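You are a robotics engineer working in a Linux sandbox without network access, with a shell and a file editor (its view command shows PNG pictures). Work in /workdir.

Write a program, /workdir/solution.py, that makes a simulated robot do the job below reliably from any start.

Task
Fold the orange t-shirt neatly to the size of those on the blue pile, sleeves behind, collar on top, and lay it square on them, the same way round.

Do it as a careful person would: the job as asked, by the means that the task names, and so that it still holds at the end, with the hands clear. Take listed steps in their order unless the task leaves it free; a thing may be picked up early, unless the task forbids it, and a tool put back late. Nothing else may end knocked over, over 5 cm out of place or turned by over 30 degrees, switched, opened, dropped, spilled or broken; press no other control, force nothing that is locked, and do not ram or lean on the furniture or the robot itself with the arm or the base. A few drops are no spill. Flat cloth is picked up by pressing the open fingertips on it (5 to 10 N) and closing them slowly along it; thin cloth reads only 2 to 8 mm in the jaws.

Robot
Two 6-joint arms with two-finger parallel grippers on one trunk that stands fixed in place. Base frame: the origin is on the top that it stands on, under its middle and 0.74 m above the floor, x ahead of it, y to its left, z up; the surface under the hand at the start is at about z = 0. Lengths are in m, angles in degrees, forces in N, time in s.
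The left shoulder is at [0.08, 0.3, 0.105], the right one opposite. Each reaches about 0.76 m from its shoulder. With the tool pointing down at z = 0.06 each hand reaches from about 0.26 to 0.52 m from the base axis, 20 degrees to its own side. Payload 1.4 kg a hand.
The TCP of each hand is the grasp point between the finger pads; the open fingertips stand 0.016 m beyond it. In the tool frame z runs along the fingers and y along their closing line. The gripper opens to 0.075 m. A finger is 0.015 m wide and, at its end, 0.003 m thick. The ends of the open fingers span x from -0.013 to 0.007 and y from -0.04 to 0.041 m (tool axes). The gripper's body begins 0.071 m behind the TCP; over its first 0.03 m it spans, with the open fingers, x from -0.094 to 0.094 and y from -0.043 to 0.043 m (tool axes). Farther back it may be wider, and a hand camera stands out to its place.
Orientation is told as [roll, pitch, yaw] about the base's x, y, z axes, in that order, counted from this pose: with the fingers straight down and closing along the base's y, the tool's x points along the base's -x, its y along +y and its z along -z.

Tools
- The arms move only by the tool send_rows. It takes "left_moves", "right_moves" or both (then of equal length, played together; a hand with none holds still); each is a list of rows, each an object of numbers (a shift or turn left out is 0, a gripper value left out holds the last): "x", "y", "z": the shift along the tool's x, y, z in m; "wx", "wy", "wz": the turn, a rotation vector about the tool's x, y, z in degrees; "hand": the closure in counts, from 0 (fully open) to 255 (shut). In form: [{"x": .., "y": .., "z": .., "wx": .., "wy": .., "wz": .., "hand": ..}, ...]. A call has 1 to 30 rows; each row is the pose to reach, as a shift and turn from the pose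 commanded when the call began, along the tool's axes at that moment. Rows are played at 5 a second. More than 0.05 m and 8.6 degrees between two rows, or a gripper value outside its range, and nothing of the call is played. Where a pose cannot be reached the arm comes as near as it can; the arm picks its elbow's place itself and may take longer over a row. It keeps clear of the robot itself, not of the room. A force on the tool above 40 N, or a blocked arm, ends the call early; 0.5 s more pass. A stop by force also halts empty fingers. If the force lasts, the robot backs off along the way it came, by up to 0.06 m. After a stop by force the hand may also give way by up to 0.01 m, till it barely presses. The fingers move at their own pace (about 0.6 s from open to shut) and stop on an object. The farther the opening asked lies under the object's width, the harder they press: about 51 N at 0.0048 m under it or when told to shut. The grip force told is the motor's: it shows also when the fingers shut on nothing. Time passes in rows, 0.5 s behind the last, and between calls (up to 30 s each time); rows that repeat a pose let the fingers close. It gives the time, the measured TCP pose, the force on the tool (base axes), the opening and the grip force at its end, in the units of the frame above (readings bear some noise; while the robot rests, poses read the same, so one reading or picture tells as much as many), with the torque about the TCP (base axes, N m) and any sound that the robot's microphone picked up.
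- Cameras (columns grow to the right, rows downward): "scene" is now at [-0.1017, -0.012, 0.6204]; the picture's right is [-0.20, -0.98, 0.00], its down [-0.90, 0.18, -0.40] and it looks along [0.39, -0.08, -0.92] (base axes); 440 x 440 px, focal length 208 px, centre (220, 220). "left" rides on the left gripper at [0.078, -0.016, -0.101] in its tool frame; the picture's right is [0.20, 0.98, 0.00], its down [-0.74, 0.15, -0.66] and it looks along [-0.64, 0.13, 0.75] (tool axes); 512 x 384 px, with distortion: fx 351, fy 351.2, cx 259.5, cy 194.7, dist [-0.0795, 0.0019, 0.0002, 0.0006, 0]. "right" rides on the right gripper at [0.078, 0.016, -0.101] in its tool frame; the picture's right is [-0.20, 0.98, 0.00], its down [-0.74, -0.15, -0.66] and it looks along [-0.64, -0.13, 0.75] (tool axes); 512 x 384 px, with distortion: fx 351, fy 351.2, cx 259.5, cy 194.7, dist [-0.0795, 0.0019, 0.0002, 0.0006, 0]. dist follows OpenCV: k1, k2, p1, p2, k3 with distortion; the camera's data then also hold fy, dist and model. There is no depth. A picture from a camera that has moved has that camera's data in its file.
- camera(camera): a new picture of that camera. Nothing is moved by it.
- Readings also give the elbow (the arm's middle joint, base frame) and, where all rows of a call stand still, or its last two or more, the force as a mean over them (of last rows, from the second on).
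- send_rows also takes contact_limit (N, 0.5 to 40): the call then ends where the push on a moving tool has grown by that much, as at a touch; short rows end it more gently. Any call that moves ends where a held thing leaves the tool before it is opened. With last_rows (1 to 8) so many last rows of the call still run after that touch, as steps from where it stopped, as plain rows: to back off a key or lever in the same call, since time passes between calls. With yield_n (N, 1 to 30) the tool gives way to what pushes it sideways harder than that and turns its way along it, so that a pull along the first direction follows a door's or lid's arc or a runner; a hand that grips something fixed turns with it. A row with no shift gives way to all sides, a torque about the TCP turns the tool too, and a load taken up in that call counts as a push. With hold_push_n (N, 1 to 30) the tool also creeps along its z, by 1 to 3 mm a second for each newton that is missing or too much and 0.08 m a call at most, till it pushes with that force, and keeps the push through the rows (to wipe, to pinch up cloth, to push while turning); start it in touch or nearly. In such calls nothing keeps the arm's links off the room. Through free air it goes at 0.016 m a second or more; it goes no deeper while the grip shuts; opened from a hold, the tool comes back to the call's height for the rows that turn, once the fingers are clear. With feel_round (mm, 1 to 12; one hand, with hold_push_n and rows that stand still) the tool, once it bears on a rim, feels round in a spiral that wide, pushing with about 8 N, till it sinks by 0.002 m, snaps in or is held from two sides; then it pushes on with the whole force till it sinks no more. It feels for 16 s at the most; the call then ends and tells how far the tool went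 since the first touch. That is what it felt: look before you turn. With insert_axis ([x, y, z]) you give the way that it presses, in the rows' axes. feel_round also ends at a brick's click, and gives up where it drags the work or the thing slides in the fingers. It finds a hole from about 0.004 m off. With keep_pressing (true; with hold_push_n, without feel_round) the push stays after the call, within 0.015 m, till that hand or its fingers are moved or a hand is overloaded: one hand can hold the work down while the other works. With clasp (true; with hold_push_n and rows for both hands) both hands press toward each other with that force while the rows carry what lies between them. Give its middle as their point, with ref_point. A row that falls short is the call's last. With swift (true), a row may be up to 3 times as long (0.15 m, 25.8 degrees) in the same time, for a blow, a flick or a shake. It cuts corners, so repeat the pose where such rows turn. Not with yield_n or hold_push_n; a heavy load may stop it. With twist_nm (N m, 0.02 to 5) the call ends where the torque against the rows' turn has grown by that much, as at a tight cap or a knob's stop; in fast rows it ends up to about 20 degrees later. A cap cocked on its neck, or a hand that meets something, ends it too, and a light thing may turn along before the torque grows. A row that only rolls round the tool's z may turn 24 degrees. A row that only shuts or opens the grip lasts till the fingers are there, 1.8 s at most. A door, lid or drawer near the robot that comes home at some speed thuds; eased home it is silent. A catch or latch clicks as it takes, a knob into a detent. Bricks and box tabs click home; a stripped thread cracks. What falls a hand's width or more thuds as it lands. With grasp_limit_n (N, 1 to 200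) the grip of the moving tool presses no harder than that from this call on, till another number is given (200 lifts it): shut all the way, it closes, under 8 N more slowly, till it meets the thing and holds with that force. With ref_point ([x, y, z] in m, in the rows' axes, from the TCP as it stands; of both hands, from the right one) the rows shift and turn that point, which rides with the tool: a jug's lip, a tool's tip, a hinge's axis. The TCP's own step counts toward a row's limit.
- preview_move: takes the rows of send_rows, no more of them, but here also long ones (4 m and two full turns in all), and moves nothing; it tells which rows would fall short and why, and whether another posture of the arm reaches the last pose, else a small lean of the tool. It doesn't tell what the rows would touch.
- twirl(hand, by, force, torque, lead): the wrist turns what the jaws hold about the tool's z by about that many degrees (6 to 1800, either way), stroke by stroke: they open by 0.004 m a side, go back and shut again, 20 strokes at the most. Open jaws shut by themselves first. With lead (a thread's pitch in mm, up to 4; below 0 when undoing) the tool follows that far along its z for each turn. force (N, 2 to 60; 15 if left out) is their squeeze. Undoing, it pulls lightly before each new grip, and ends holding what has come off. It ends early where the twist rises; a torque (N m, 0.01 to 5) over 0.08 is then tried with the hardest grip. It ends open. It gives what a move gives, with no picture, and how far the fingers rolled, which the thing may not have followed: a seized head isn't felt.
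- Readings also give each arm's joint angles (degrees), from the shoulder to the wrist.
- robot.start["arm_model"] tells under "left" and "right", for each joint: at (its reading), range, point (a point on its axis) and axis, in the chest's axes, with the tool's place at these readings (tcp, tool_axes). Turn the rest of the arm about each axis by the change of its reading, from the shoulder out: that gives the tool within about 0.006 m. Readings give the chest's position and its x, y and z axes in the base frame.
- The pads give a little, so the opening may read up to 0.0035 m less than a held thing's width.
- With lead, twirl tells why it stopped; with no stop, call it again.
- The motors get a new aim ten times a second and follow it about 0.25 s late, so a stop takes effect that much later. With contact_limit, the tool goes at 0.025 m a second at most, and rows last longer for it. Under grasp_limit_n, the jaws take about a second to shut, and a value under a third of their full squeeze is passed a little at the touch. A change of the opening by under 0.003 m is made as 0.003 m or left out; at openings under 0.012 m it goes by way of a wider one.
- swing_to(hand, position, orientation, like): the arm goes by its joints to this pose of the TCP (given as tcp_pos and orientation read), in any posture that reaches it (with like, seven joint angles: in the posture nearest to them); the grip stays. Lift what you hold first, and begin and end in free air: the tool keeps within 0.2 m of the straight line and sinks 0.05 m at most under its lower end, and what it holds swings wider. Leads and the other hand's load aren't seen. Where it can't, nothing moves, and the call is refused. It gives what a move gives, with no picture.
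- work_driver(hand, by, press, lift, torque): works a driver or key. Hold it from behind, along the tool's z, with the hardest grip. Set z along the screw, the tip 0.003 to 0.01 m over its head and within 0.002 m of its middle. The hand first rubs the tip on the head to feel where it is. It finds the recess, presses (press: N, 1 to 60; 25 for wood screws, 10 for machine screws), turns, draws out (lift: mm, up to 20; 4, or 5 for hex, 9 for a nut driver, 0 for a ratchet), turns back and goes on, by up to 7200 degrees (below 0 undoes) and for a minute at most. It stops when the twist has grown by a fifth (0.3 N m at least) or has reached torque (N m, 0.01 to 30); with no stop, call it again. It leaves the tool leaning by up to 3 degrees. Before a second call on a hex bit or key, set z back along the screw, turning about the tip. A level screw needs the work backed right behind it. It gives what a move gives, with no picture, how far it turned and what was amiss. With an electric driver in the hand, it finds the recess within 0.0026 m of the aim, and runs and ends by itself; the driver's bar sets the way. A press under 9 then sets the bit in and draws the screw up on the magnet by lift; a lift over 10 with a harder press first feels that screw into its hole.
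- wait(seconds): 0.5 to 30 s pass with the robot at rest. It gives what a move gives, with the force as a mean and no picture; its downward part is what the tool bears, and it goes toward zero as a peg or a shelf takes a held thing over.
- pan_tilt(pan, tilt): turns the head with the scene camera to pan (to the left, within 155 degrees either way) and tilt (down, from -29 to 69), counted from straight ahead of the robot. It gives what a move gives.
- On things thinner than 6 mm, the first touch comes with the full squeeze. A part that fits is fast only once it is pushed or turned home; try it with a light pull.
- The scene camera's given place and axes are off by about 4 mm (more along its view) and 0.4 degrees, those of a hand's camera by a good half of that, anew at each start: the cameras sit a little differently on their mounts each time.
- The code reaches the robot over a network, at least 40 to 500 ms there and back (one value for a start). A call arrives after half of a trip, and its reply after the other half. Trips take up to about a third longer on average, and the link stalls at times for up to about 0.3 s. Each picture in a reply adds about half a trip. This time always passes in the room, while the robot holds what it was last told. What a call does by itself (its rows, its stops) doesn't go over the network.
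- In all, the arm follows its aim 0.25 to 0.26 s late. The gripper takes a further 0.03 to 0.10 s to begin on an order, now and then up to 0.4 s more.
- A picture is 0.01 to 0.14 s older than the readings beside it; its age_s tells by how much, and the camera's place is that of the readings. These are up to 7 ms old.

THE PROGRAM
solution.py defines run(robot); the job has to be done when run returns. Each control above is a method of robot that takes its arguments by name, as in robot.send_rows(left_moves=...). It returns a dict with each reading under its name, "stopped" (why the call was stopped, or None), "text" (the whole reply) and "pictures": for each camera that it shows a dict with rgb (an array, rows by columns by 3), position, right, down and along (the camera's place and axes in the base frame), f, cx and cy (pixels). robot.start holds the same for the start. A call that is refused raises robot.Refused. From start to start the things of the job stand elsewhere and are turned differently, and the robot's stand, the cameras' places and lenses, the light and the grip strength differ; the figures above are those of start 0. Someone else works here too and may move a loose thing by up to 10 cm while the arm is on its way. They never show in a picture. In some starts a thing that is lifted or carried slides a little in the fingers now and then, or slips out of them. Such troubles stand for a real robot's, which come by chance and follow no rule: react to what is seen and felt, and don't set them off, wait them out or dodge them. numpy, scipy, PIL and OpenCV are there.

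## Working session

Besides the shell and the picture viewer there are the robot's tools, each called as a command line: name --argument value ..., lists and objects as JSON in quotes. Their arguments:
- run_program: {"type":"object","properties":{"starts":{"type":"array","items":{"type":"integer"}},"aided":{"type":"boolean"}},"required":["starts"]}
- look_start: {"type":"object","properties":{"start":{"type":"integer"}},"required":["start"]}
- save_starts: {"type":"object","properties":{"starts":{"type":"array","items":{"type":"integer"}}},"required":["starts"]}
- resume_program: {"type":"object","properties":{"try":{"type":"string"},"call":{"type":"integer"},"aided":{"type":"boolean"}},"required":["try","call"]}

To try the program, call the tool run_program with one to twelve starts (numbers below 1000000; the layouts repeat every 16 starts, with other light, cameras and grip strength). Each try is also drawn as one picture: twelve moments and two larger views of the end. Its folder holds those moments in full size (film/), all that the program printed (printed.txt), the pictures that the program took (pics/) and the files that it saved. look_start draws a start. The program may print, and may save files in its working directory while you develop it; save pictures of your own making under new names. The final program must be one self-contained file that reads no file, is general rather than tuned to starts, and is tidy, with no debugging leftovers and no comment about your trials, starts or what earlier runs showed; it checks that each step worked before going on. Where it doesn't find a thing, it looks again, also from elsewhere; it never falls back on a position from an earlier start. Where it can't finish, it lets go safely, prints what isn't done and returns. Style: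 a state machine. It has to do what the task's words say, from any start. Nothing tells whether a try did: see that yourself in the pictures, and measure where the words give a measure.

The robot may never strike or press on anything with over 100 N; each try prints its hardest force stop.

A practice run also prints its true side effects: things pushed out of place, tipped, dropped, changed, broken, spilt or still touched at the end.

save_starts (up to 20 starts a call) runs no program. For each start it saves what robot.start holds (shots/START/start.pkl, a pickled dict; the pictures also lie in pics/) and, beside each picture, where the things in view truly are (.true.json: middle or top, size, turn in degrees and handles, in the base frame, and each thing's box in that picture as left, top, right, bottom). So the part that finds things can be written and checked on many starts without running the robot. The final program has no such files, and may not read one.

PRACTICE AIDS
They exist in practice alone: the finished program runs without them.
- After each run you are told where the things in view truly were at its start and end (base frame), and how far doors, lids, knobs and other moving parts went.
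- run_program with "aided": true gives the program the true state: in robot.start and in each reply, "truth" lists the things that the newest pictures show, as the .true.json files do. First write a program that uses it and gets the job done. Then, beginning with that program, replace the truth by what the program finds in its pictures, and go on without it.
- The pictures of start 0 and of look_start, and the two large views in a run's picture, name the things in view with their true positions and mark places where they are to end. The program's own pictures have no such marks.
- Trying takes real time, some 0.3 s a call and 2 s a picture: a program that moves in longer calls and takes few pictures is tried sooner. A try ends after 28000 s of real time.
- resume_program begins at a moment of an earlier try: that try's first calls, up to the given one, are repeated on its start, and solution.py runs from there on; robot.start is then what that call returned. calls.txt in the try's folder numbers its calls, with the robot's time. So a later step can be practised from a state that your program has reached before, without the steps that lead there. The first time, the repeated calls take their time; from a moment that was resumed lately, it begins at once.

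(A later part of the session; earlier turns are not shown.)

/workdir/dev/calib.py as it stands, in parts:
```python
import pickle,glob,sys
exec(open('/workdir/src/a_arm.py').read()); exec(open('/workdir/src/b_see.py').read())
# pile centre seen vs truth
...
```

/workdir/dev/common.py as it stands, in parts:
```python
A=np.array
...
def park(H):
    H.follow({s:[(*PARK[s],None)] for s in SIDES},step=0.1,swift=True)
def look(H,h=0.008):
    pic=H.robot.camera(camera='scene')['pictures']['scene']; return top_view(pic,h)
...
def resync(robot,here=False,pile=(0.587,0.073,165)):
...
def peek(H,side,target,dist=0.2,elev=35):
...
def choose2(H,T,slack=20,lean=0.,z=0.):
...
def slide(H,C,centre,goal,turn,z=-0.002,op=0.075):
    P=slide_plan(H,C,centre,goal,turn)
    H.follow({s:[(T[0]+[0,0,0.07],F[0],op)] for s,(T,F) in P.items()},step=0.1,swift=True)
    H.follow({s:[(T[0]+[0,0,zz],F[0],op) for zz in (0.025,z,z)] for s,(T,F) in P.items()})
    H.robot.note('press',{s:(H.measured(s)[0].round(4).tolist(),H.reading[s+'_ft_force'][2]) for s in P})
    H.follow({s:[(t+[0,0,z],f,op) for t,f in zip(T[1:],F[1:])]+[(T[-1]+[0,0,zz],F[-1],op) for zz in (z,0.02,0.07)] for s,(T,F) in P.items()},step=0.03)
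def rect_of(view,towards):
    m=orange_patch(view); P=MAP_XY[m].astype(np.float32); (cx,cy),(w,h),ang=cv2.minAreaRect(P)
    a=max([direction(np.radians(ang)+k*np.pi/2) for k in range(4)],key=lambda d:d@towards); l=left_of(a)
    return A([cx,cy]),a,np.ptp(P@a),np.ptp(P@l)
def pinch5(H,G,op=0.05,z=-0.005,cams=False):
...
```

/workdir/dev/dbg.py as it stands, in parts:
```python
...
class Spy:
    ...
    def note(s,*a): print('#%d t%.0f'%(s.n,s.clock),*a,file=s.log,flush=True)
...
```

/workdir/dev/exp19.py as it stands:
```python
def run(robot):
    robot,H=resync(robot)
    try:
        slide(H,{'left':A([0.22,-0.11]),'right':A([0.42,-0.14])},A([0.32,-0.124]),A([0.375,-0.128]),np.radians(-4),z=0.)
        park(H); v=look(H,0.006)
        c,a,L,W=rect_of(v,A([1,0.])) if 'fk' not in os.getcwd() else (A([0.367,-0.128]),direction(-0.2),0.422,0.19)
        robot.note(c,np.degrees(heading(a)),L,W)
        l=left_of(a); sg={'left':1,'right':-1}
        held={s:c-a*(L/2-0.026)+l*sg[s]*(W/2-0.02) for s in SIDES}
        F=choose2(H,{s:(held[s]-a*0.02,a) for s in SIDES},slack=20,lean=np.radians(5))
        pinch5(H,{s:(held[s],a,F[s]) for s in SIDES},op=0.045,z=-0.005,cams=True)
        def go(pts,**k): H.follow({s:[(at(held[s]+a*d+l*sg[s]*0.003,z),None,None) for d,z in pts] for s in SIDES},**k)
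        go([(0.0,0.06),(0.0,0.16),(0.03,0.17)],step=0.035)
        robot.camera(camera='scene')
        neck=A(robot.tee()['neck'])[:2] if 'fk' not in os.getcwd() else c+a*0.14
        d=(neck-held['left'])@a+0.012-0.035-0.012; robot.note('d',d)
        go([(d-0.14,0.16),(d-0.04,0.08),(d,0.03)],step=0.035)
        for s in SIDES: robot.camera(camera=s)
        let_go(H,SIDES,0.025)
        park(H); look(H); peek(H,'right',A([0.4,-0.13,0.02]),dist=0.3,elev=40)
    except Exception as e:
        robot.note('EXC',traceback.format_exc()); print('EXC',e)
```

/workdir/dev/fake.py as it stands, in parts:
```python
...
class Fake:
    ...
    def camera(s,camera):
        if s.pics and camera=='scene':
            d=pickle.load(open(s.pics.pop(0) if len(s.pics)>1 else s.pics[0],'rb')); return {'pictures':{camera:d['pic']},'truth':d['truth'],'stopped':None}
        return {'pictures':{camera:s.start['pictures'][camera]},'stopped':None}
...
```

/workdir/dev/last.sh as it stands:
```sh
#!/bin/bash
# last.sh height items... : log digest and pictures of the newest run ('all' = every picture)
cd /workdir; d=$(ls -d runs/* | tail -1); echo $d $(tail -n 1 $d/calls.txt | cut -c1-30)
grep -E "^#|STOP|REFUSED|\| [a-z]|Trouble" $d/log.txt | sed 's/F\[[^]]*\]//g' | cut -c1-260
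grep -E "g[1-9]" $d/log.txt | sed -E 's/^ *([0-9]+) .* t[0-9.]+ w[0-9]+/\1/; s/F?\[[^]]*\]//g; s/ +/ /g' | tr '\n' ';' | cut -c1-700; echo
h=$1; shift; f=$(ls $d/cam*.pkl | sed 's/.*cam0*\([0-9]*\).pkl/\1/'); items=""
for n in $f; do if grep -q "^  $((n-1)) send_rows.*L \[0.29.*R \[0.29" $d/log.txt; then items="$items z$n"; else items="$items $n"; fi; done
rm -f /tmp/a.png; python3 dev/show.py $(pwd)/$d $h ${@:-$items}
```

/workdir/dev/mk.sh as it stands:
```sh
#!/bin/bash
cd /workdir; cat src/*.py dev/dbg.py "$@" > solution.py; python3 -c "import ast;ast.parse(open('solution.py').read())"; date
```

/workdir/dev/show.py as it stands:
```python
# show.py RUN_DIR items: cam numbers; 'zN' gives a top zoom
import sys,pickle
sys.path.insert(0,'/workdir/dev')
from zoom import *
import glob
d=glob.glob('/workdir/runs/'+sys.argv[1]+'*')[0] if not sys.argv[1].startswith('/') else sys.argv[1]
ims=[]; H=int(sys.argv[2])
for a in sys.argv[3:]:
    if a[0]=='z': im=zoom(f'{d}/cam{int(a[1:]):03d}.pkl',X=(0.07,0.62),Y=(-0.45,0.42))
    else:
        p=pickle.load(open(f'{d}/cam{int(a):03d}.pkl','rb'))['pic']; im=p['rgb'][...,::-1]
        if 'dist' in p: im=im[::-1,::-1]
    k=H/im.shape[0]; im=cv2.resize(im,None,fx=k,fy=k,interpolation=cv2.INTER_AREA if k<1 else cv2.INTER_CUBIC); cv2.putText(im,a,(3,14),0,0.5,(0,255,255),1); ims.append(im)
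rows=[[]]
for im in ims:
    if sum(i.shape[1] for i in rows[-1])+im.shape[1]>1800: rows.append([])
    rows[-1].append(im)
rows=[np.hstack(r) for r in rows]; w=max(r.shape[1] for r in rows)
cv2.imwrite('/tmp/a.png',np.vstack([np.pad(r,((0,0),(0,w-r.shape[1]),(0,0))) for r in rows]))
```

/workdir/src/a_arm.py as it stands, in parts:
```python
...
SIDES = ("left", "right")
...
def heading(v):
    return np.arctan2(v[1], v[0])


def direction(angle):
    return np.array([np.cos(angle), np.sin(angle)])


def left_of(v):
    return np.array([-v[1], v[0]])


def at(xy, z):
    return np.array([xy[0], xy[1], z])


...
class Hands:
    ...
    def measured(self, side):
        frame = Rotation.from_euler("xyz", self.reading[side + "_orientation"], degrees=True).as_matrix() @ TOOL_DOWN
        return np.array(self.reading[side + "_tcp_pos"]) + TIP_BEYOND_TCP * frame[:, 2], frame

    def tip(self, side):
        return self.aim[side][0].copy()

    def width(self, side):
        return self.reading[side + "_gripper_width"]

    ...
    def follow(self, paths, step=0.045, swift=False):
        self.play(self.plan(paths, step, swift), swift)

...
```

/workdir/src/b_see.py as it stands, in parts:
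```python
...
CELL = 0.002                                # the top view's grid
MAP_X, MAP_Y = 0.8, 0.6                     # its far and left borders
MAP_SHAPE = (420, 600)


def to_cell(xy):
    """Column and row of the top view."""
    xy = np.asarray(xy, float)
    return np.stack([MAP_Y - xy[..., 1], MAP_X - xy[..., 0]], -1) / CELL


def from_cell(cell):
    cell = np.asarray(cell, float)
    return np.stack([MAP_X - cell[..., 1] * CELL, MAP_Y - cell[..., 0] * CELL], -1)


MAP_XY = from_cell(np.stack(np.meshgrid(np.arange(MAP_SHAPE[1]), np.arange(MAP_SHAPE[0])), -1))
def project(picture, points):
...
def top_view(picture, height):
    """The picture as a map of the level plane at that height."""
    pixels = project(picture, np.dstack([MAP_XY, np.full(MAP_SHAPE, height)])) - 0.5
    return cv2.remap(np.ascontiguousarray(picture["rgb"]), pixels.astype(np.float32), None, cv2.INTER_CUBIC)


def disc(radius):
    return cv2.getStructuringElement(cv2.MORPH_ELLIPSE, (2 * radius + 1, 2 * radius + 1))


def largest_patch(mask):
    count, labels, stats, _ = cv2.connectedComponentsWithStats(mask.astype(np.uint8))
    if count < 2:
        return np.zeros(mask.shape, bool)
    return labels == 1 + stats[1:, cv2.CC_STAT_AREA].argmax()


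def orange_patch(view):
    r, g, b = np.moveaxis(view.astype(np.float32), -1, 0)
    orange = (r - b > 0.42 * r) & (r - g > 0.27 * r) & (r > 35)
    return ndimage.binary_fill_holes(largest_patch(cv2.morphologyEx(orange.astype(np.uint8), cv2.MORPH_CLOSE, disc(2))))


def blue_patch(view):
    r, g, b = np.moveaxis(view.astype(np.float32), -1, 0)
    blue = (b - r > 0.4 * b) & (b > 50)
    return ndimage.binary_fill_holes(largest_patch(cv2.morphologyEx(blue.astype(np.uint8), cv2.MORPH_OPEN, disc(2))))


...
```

resume_program --try "037_start11" --call 118 --aided true

```text
start 11: the program ran to its end; ended at 199 s after 25 calls; force stops 0; side effects: none; picture: runs/051_start11/film.png
truly, at the start (base frame, m): orange t-shirt middle [0.16, 0.06, 0.028], its own corners (two of the hem, then the upper outer ends) [[0.184, 0.121, 0.002], [0.094, 0.101, 0.002], [0.064, 0.074, 0.001], [0.246, 0.096, 0.001]], the middle of its top edge [0.13, -0.037, 0.002], 21% lying open; folded blue t-shirt middle [0.587, 0.073, 0.031], turned 165.0 degrees; folded blue t-shirt middle [0.587, 0.064, 0.01], turned 162.0 degrees
truly, at the end (base frame, m): orange t-shirt middle [0.413, -0.103, 0.014], its own corners (two of the hem, then the upper outer ends) [[0.378, 0.012, 0.018], [0.504, -0.1, 0.039], [0.435, -0.199, 0.005], [0.457, -0.104, 0.015]], the middle of its top edge [0.536, -0.161, 0.003], 31% lying open; folded blue t-shirt middle [0.586, 0.075, 0.031], turned 164.0 degrees; folded blue t-shirt middle [0.587, 0.065, 0.01], turned 162.0 degrees
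```

```bash
cd /workdir; dev/last.sh 300 z8 11 12 14 15 17 19 20 z23 25
```

```text
runs/051_start11 143 199.3 s camera
#3 t173 slide room 0.03807496600063945 ['yaw-165 tilt-0 lean0', 'yaw-169 tilt-0 lean0'] ['yaw-75 tilt-0 lean0', 'yaw-79 tilt-0 lean0']
#5 t177 press {'left': ([0.2209, -0.1132, 0.0079], 4.0), 'right': ([0.4227, -0.1389, 0.0088], 3.8)}
#8 t182 [ 0.37194657 -0.12598963] -11.003540039062496 0.43125636736882844 0.19206940371714595
#8 t182 choose {'left': 'yaw59 tilt-33 lean-5', 'right': 'yaw-261 tilt3 lean-5'} room 0.040
#10 t186 touch {'left': ([0.1805, -0.0018, 0.0074], 9.1), 'right': ([0.1504, -0.1678, 0.0055], 15.8)}
#15 t188 held {'left': 0.0025, 'right': 0.0}
#17 t192 d 0.3128044865110605
13 L w0.0025 g46 R w0.0000 g12 n=9;16 L w0.0025 g46 R w0.0000 g12 n=10;18 L w0.0025 g46 R w0.0000 g12 n=12;
```

View /tmp/a.png

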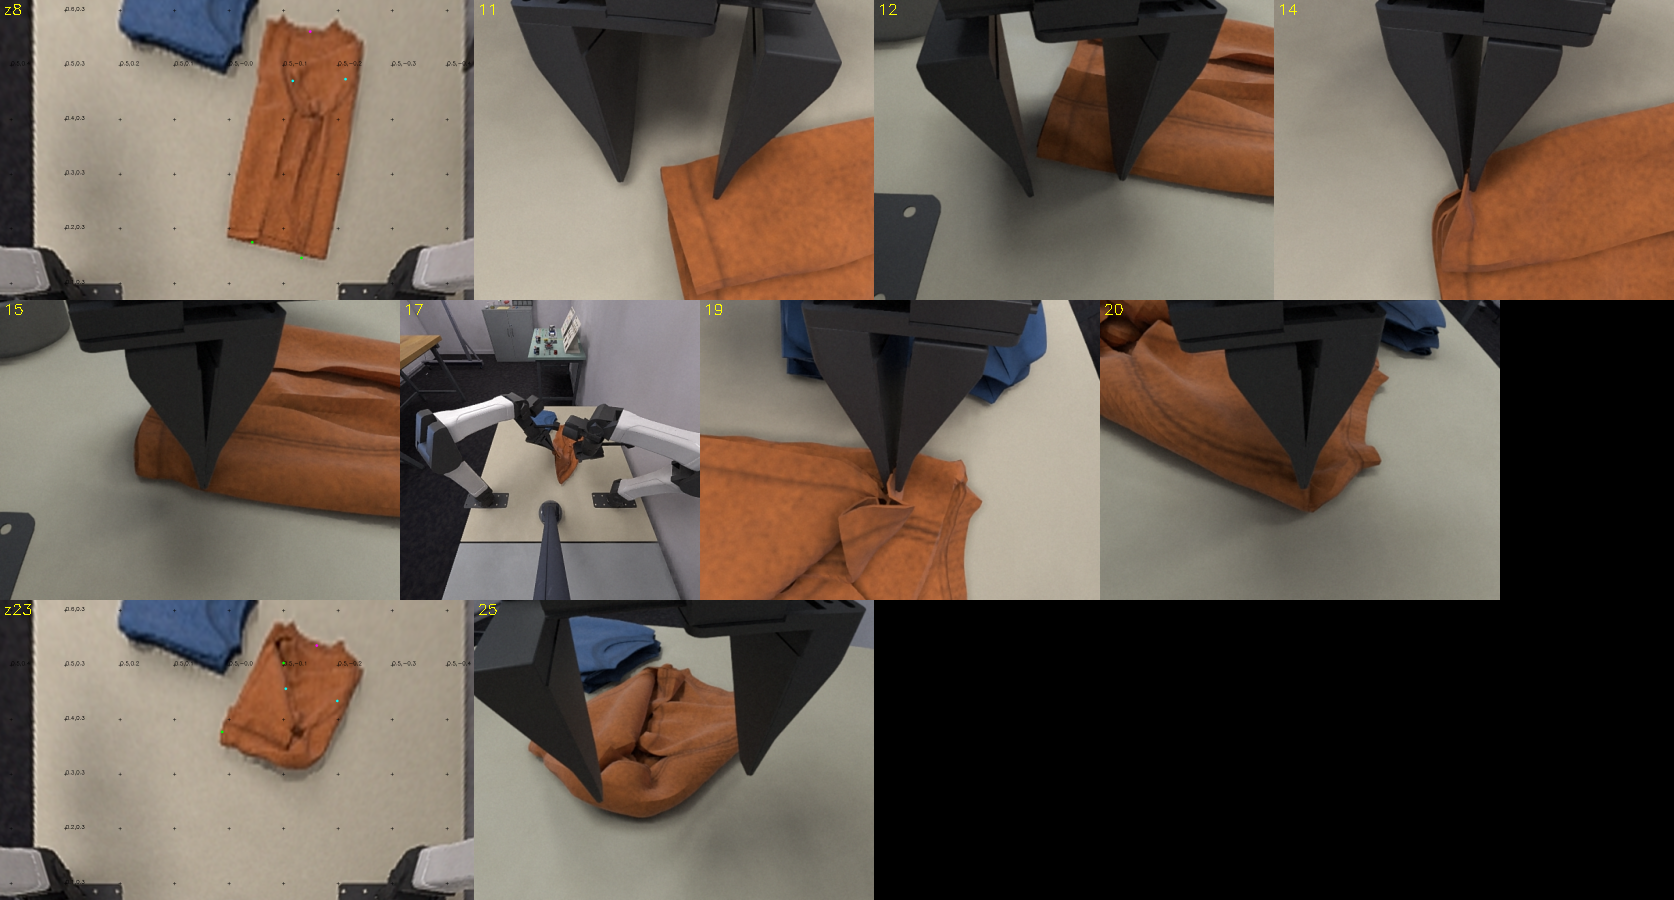

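```bash
cd /workdir; python3 - <<'E'
s=open('src/b_see.py').read()
s=s.replace('''def orange_patch(view):
    r, g, b = np.moveaxis(view.astype(np.float32), -1, 0)
    orange = (r - b > 0.42 * r) & (r - g > 0.27 * r) & (r > 35)
    return ndimage.binary_fill_holes(largest_patch(cv2.morphologyEx(orange.astype(np.uint8), cv2.MORPH_CLOSE, disc(2))))


def blue_patch(view):
    r, g, b = np.moveaxis(view.astype(np.float32), -1, 0)
    blue = (b - r > 0.4 * b) & (b > 50)
    return ndimage.binary_fill_holes(largest_patch(cv2.morphologyEx(blue.astype(np.uint8), cv2.MORPH_OPEN, disc(2))))
''','''def is_orange(view):
    r, g, b = np.moveaxis(view.astype(np.float32), -1, 0)
    return (r - b > 0.42 * r) & (r - g > 0.27 * r) & (r > 35)


def is_blue(view):
    r, g, b = np.moveaxis(view.astype(np.float32), -1, 0)
    return (b - r > 0.4 * b) & (b > 50)


def orange_patch(view):
    closed = cv2.morphologyEx(is_orange(view).astype(np.uint8), cv2.MORPH_CLOSE, disc(2))
    return ndimage.binary_fill_holes(largest_patch(closed))


def blue_patch(view):
    opened = cv2.morphologyEx(is_blue(view).astype(np.uint8), cv2.MORPH_OPEN, disc(2))
    return ndimage.binary_fill_holes(largest_patch(opened))


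def finger_pixels(picture, tip, frame, opening):
    """Where the hand's own fingers cover its picture."""
    covered = np.zeros(picture["rgb"].shape[:2], np.uint8)
    for sign in (-1, 1):
        corners = FINGER_HULL * [1, sign, 1] + [0, sign * opening / 2, 0]
        outline = cv2.convexHull(project(picture, tip + corners @ frame.T).astype(np.int32))
        cv2.fillConvexPoly(covered, outline, 1)
    return cv2.dilate(covered, disc(5)) > 0


def seen_shift(picture, hidden, coloured, patch, height, spot):
    """How far from its place in the patch a hand's camera sees the outline round this spot."""
    signs = np.where(coloured(picture["rgb"]), 1.0, -1.0) * ~hidden
    seen = top_view({**picture, "rgb": signs.astype(np.float32)}, height)
    seen *= np.exp(-((MAP_XY - spot) ** 2).sum(-1) / (2 * 0.04 ** 2))
    search, reach = 16, 45
    centre = tuple(np.round(to_cell(spot)).astype(float))
    window = cv2.getRectSubPix(seen, (2 * reach + 1,) * 2, centre)
    outline = cv2.getRectSubPix(np.where(patch, 1, -1).astype(np.float32), (2 * (reach + search) + 1,) * 2, centre)
    cells = np.stack(np.meshgrid(*[np.arange(-search, search + 1)] * 2), -1)
    score = cv2.matchTemplate(outline, window, cv2.TM_CCORR) - 0.35 * (cells ** 2).sum(-1)
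    return CELL * cells.reshape(-1, 2)[score.argmax()][::-1]
''')
s=s.replace("MAP_SHAPE = (420, 600)\n","""MAP_SHAPE = (420, 600)
FINGER_HULL = np.array([[x, y, z] for z, xs, ys in ((0.0, (-0.004, 0.004), (-0.001, 0.004)),
                                                    (-0.075, (-0.02, 0.02), (-0.001, 0.026)))
                        for x in xs for y in ys])
""")
open('src/b_see.py','w').write(s)
E
cat > dev/t_ref.py <<'E'
import sys,pickle
exec(open('/workdir/src/a_arm.py').read()); exec(open('/workdir/src/b_see.py').read())
def tool_of(p,side):
    sg=1 if side=='right' else -1
    M=np.array([[-0.2*sg,0.98,0],[-0.74,-0.15*sg,-0.66],[-0.64,-0.13*sg,0.75]]).T
    F=np.c_[p['right'],p['down'],p['along']]@np.linalg.inv(M); u,_,v=np.linalg.svd(F); F=u@v
    return np.array(p['position'])-F@[0.078,0.016*sg,-0.101]+F[:,2]*0.016,F
ims=[]
for run,sc,n,side,op,h in (('051',8,11,'left',0.045,0.004),('051',8,12,'right',0.045,0.004),('050',4,7,'left',0.042,0.004),('050',4,8,'right',0.042,0.004),('049',4,7,'left',0.055,0.01),('046',4,7,'left',0.055,0.01)):
    L=lambda k:pickle.load(open(f'/workdir/runs/{run}_start11/cam{k:03d}.pkl','rb'))['pic']
    m=orange_patch(top_view(L(sc),h)); p=L(n); tip,F=tool_of(p,side); hid=finger_pixels(p,tip,F,op)
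    d=seen_shift(p,hid,is_orange,m,h,tip[:2]); print(run,side,tip.round(3),d)
    im=p['rgb'].copy(); cs,_=cv2.findContours(hid.astype('u1'),0,1); cv2.drawContours(im,cs,-1,(0,255,0),1)
    c=from_cell(max(cv2.findContours(m.astype('u1'),0,1)[0],key=len)[:,0])
    for dd,col in ((0,(0,0,255)),(d,(255,255,0))):
        q=c+dd; q=q[np.linalg.norm(q-tip[:2],axis=1)<0.1]
        for u in project(p,np.c_[q,np.full(len(q),h)]): cv2.circle(im,tuple(int(x) for x in u),1,col,-1)
    ims.append(im[::-1,::-1,::-1])
cv2.imwrite('/tmp/a.png',np.vstack([np.hstack(ims[:3]),np.hstack(ims[3:])]))
E
python3 dev/t_ref.py
```

```text
051 left [ 0.181 -0.002  0.007] [-0.006  0.002]
051 right [ 0.151 -0.169  0.006] [-0.012  0.024]
050 left [ 0.189 -0.21   0.011] [-0.004 -0.03 ]
050 right [ 0.362 -0.201  0.005] [0.    0.006]
049 left [0.413 0.064 0.006] [-0.012  0.008]
046 left [ 0.431 -0.089  0.019] [-0.012 -0.006]
```

View /tmp/a.png

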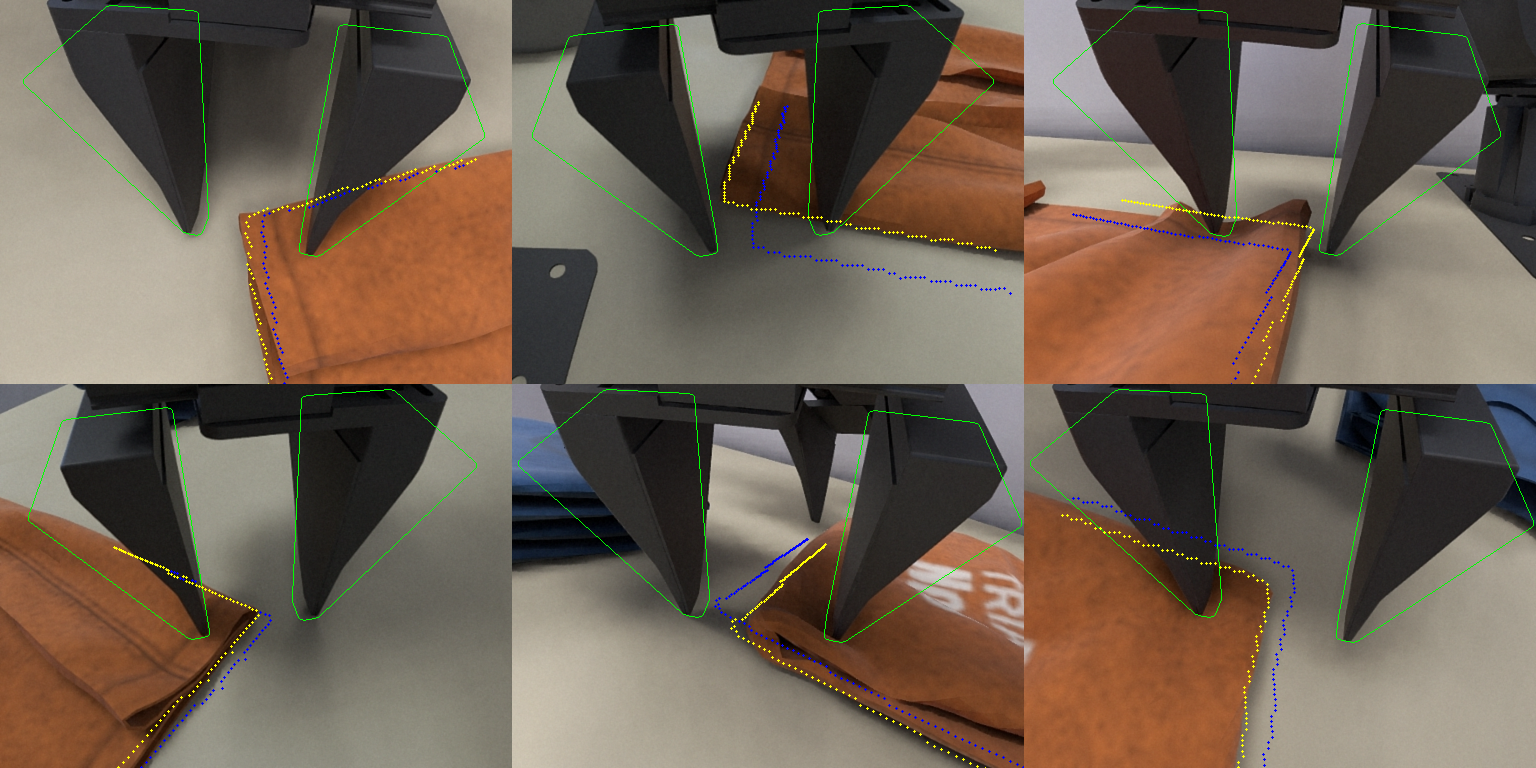

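```bash
cd /workdir; cat >> dev/common.py <<'E'
def hand_shift(H,s,col,patch,h,spot):
    pic=H.robot.camera(camera=s)['pictures'][s]
    return seen_shift(pic,finger_pixels(pic,*H.measured(s),H.width(s)),col,patch,h,spot)
def pinch6(H,G,patch,h,op=0.05,z=-0.005,cams=False):
    "G: side->(inner finger xy, inward dir, frame); returns corrected spots"
    G=dict(G)
    def P(s,o,zz): p,n,F=G[s]; y=F[:,1]*np.sign(F[:2,1]@n); return at(p,zz)-y*o/2
    H.follow({s:[(P(s,op,0.09),G[s][2],op)] for s in G},step=0.1,swift=True)
    H.follow({s:[(P(s,op,2*h+0.022),G[s][2],op)] for s in G})
    for s in G:
        d=hand_shift(H,s,is_orange,patch,h,G[s][0]); lag=(H.tip(s)-H.measured(s)[0])
        H.robot.note('shift',s,d,'lag',lag.round(4)); G[s]=(G[s][0]+d+0.5*lag[:2],*G[s][1:])
    H.follow({s:[(P(s,op,zz),G[s][2],None) for zz in (2*h+0.02,z+0.019,z+0.009,z,z)] for s in G})
    H.robot.note('touch',{s:((H.measured(s)[0]-H.tip(s)).round(4).tolist(),H.reading[s+'_ft_force'][2]) for s in G})
    if cams:
        for s in G: H.robot.note('shift2',s,hand_shift(H,s,is_orange,patch,h,G[s][0]))
    os_=[o for o in np.arange(op-0.009,0.004,-0.009)]+[0.]
    H.follow({s:[(P(s,o,z),None,o) for o in os_]+[(P(s,0.,z+dz),None,0.) for dz in (0.0015,0.003,0.01,0.025)] for s in G})
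    if cams:
        for s in G: H.robot.camera(camera=s)
    H.robot.note('held',{s:H.width(s) for s in G})
    return {s:G[s][0] for s in G}
E
python3 - <<'E'
s=open('/workdir/dev/exp19.py').read()
i=s.index("        slide("); j=s.index("v=look(H,0.006)")
s=s[:i]+"        "+s[j:]
s=s.replace("pinch5(H,{s:(held[s],a,F[s]) for s in SIDES},op=0.045,z=-0.005,cams=True)","real=pinch6(H,{s:(held[s],a,F[s]) for s in SIDES},orange_patch(v),0.004,op=0.045,z=-0.005,cams=True)")
s=s.replace("at(held[s]+a*d+l*sg[s]*0.003,z)","at(held[s]+(real[s]-held[s])*(1-max(0,d)/0.4)+a*d+l*sg[s]*0.003,z)")
open('/workdir/dev/exp19.py','w').write(s)
E
dev/mk.sh dev/common.py dev/exp19.py; python3 dev/fake.py 11; cat /tmp/fk_start11/log.txt | grep -E "^#|Trouble" | cut -c1-200
```

```text
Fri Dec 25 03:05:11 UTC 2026
11 clock 17
#4 t0 [ 0.367 -0.128] -11.459155902616466 0.422 0.19
#4 t0 choose {'left': 'yaw58 tilt-33 lean-5', 'right': 'yaw-261 tilt3 lean-5'} room 0.038
#7 t3 shift left [0. 0.] lag [ 0.  0. -0.]
#8 t3 shift right [0. 0.] lag [ 0. -0. -0.]
#9 t5 touch {'left': ([-0.0, -0.0, 0.0], -0.3), 'right': ([-0.0, 0.0, 0.0], -0.7)}
#10 t5 shift2 left [0. 0.]
#11 t5 shift2 right [0. 0.]
#14 t7 held {'left': 0.003, 'right': 0.003}
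#16 t10 d 0.29000000000000004
```

resume_program --try "051_start11" --call 126 --aided true

```text
start 11: the program ran to its end; ended at 203 s after 24 calls; force stops 0; side effects: none; picture: runs/052_start11/film.png
truly, at the start (base frame, m): orange t-shirt middle [0.16, 0.06, 0.028], its own corners (two of the hem, then the upper outer ends) [[0.184, 0.121, 0.002], [0.094, 0.101, 0.002], [0.064, 0.074, 0.001], [0.246, 0.096, 0.001]], the middle of its top edge [0.13, -0.037, 0.002], 21% lying open; folded blue t-shirt middle [0.587, 0.073, 0.031], turned 165.0 degrees; folded blue t-shirt middle [0.587, 0.064, 0.01], turned 162.0 degrees
truly, at the end (base frame, m): orange t-shirt middle [0.412, -0.143, 0.013], its own corners (two of the hem, then the upper outer ends) [[0.451, -0.193, 0.037], [0.51, -0.111, 0.028], [0.438, -0.211, 0.005], [0.436, -0.113, 0.018]], the middle of its top edge [0.525, -0.148, 0.003], 27% lying open; folded blue t-shirt middle [0.583, 0.076, 0.031], turned 163.0 degrees; folded blue t-shirt middle [0.585, 0.066, 0.01], turned 160.0 degrees
```

```bash
cd /workdir; dev/last.sh 300 7 8 10 11 13 14 18 19 z22 24
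```

```text
runs/052_start11 150 202.8 s camera
#4 t185 [ 0.37212336 -0.12597916] -10.980651855468752 0.4308893413720103 0.19208920818772043
#4 t185 choose {'left': 'yaw59 tilt-33 lean-5', 'right': 'yaw-261 tilt3 lean-5'} room 0.040
#7 t188 shift left [-0.004  0.002] lag [-0.0009 -0.0021 -0.0016]
#8 t188 shift right [-0.014  0.022] lag [ 0.0015 -0.0006 -0.0002]
#9 t190 touch {'left': ([0.0017, 0.0025, 0.0143], 10.9), 'right': ([0.0011, 0.0003, 0.0129], 14.2)}
#10 t190 shift2 left [-0.006  0.002]
#11 t190 shift2 right [-0.014  0.024]
#14 t193 held {'left': 0.0023, 'right': 0.0032}
#16 t195 d 0.29421126109263085
12 L w0.0023 g41 R w0.0032 g51 n=9;15 L w0.0023 g41 R w0.0032 g51 n=8;17 L w0.0023 g41 R w0.0032 g51 n=10;
```

View /tmp/a.png

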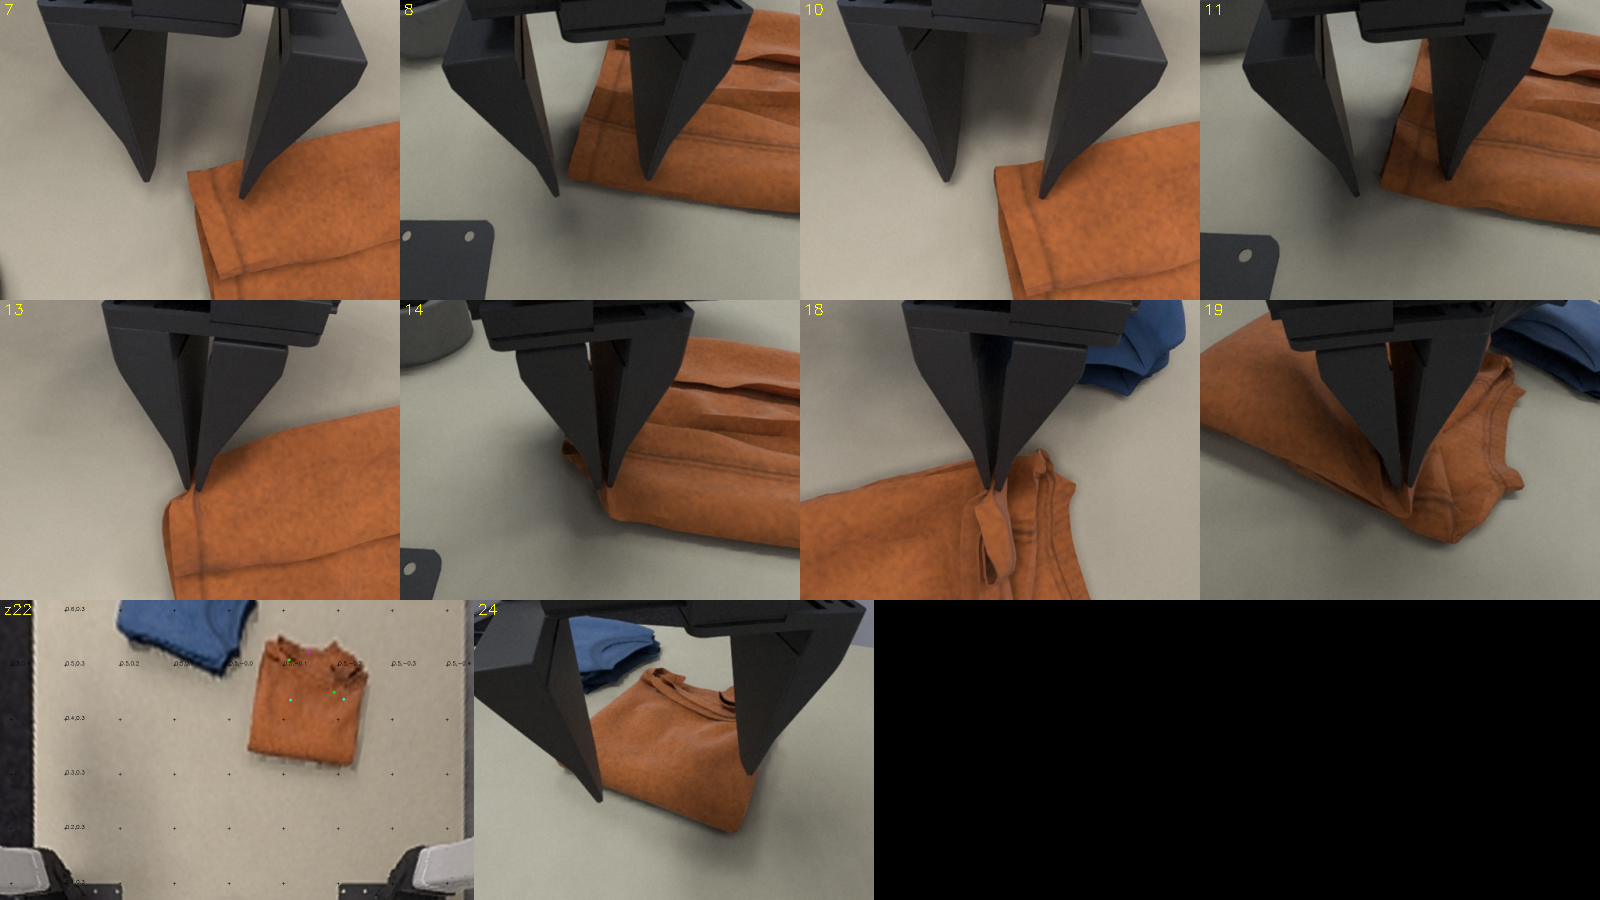

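```bash
cd /workdir; cat > dev/exp20.py <<'E'
def run(robot):
    robot,H=resync(robot)
    try:
        c=A([0.415,-0.135])
        slide(H,{'right':c},c,A([0.30,-0.01]),np.radians(10),z=0.002)
        park(H); v=look(H,0.01)
        c,a,L,W=rect_of(v,A([1,0.])) if 'fk' not in os.getcwd() else (A([0.31,0.]),direction(0),0.22,0.195)
        robot.note(c,np.degrees(heading(a)),L,W)
        l=left_of(a); sg={'left':1,'right':-1}; off=W/2-0.022
        held={s:c+a*(L/2-0.022-0.05)+l*sg[s]*off for s in SIDES}
        F=choose2(H,{s:(held[s]+a*0.03,-a) for s in SIDES},slack=10,lean=np.radians(7))
        real=pinch6(H,{s:(held[s],-a,F[s]) for s in SIDES},orange_patch(v),0.01,op=0.07,z=-0.003,cams=True)
        T=A([0.41,0.]); e=A([-1.,0]); D=0.19
        def go(pts): H.follow({s:[(at(T+e*q+A([0,1.])*sg[s]*(off+0.005)+real[s]-held[s],z-0.042),F[s],None) for q,z in pts] for s in SIDES},step=0.03)
        H.follow({s:[(at(real[s]-a*0.02,0.1),None,None),(at(real[s]-a*0.04,D+0.04),None,None)] for s in SIDES},step=0.03)
        go([(-0.02,D+0.08),(-0.02,D+0.08)]); robot.camera(camera="scene"); robot.camera(camera='left')
        go([(0.0,D+0.055),(0.05,D+0.03),(0.5*D+0.03,0.5*D+0.07),(D-0.01,0.085),(D,0.06)])
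        for s in SIDES: robot.camera(camera=s)
        H.follow({s:[(H.tip(s)+at(e*q,z),None,0.012) for q,z in ((0,0),(0,0),(0.015,0.004),(0.03,0.015),(0.04,0.05))] for s in SIDES})
        park(H); look(H); peek(H,'right',A([0.3,0.0,0.02]),dist=0.3,elev=40)
    except Exception as e:
        robot.note('EXC',traceback.format_exc()); print('EXC',e)
E
dev/mk.sh dev/common.py dev/exp20.py; python3 dev/fake.py 11; cat /tmp/fk_start11/log.txt | grep -E "Trouble|choose|EXC" | cut -c1-200
```

```text
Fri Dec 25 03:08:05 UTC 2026
11 clock 27
#8 t7 choose {'left': 'yaw-90 tilt25 lean-7', 'right': 'yaw-270 tilt30 lean7'} room 0.040
```

resume_program --try "052_start11" --call 150 --aided true

```text
start 11: the program ran to its end; ended at 234 s after 30 calls; force stops 0; side effects: trial tee on the floor; picture: runs/053_start11/film.png
truly, at the start (base frame, m): orange t-shirt middle [0.16, 0.06, 0.028], its own corners (two of the hem, then the upper outer ends) [[0.184, 0.121, 0.002], [0.094, 0.101, 0.002], [0.064, 0.074, 0.001], [0.246, 0.096, 0.001]], the middle of its top edge [0.13, -0.037, 0.002], 21% lying open; folded blue t-shirt middle [0.587, 0.073, 0.031], turned 165.0 degrees; folded blue t-shirt middle [0.587, 0.064, 0.01], turned 162.0 degrees
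truly, at the end (base frame, m): orange t-shirt middle [0.293, 0.402, -0.73], its own corners (two of the hem, then the upper outer ends) [[0.051, 0.457, -0.728], [0.171, 0.433, -0.739], [0.41, 0.445, -0.724], [0.329, 0.593, -0.739]], the middle of its top edge [0.444, 0.4, -0.738], 55% lying open; folded blue t-shirt middle [0.583, 0.076, 0.031], turned 163.0 degrees; folded blue t-shirt middle [0.585, 0.066, 0.01], turned 160.0 degrees
```

```bash
cd /workdir; dev/last.sh 300 14 15 17 18 21 22 24 25 z28 30
```

```text
runs/053_start11 180 233.6 s camera
#5 t208 press {'right': ([0.4166, -0.136, 0.0107], 5.5)}
#8 t212 [ 0.32890308 -0.02418494] 0.9548433423042298 0.22116928513070805 0.19363977186381795
#8 t212 choose {'left': 'yaw-89 tilt20 lean-7', 'right': 'yaw-89 tilt-25 lean-7'} room 0.035
#11 t216 shift left [-0.002  0.006] lag [-0.     -0.0018 -0.0029]
#12 t216 shift right [0.   0.01] lag [-0.0018 -0.0003 -0.0023]
#13 t218 touch {'left': ([0.0005, 0.0007, 0.0137], 8.1), 'right': ([-0.0, 0.0004, 0.0178], 8.6)}
#14 t218 shift2 left [-0.002  0.008]
#15 t218 shift2 right [0.    0.014]
#18 t221 held {'left': 0.008, 'right': 0.0029}
16 L w0.0080 g10 R w0.0029 g55 n=12;19 L w0.0078 g10 R w0.0029 g55 n=8;20 L w0.0078 g9 R w0.0027 g55 n=5;23 L w0.0080 g10 R w0.0027 g55 n=14;26 L w0.0120 g1 R w0.0118 g0 n=5;
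```

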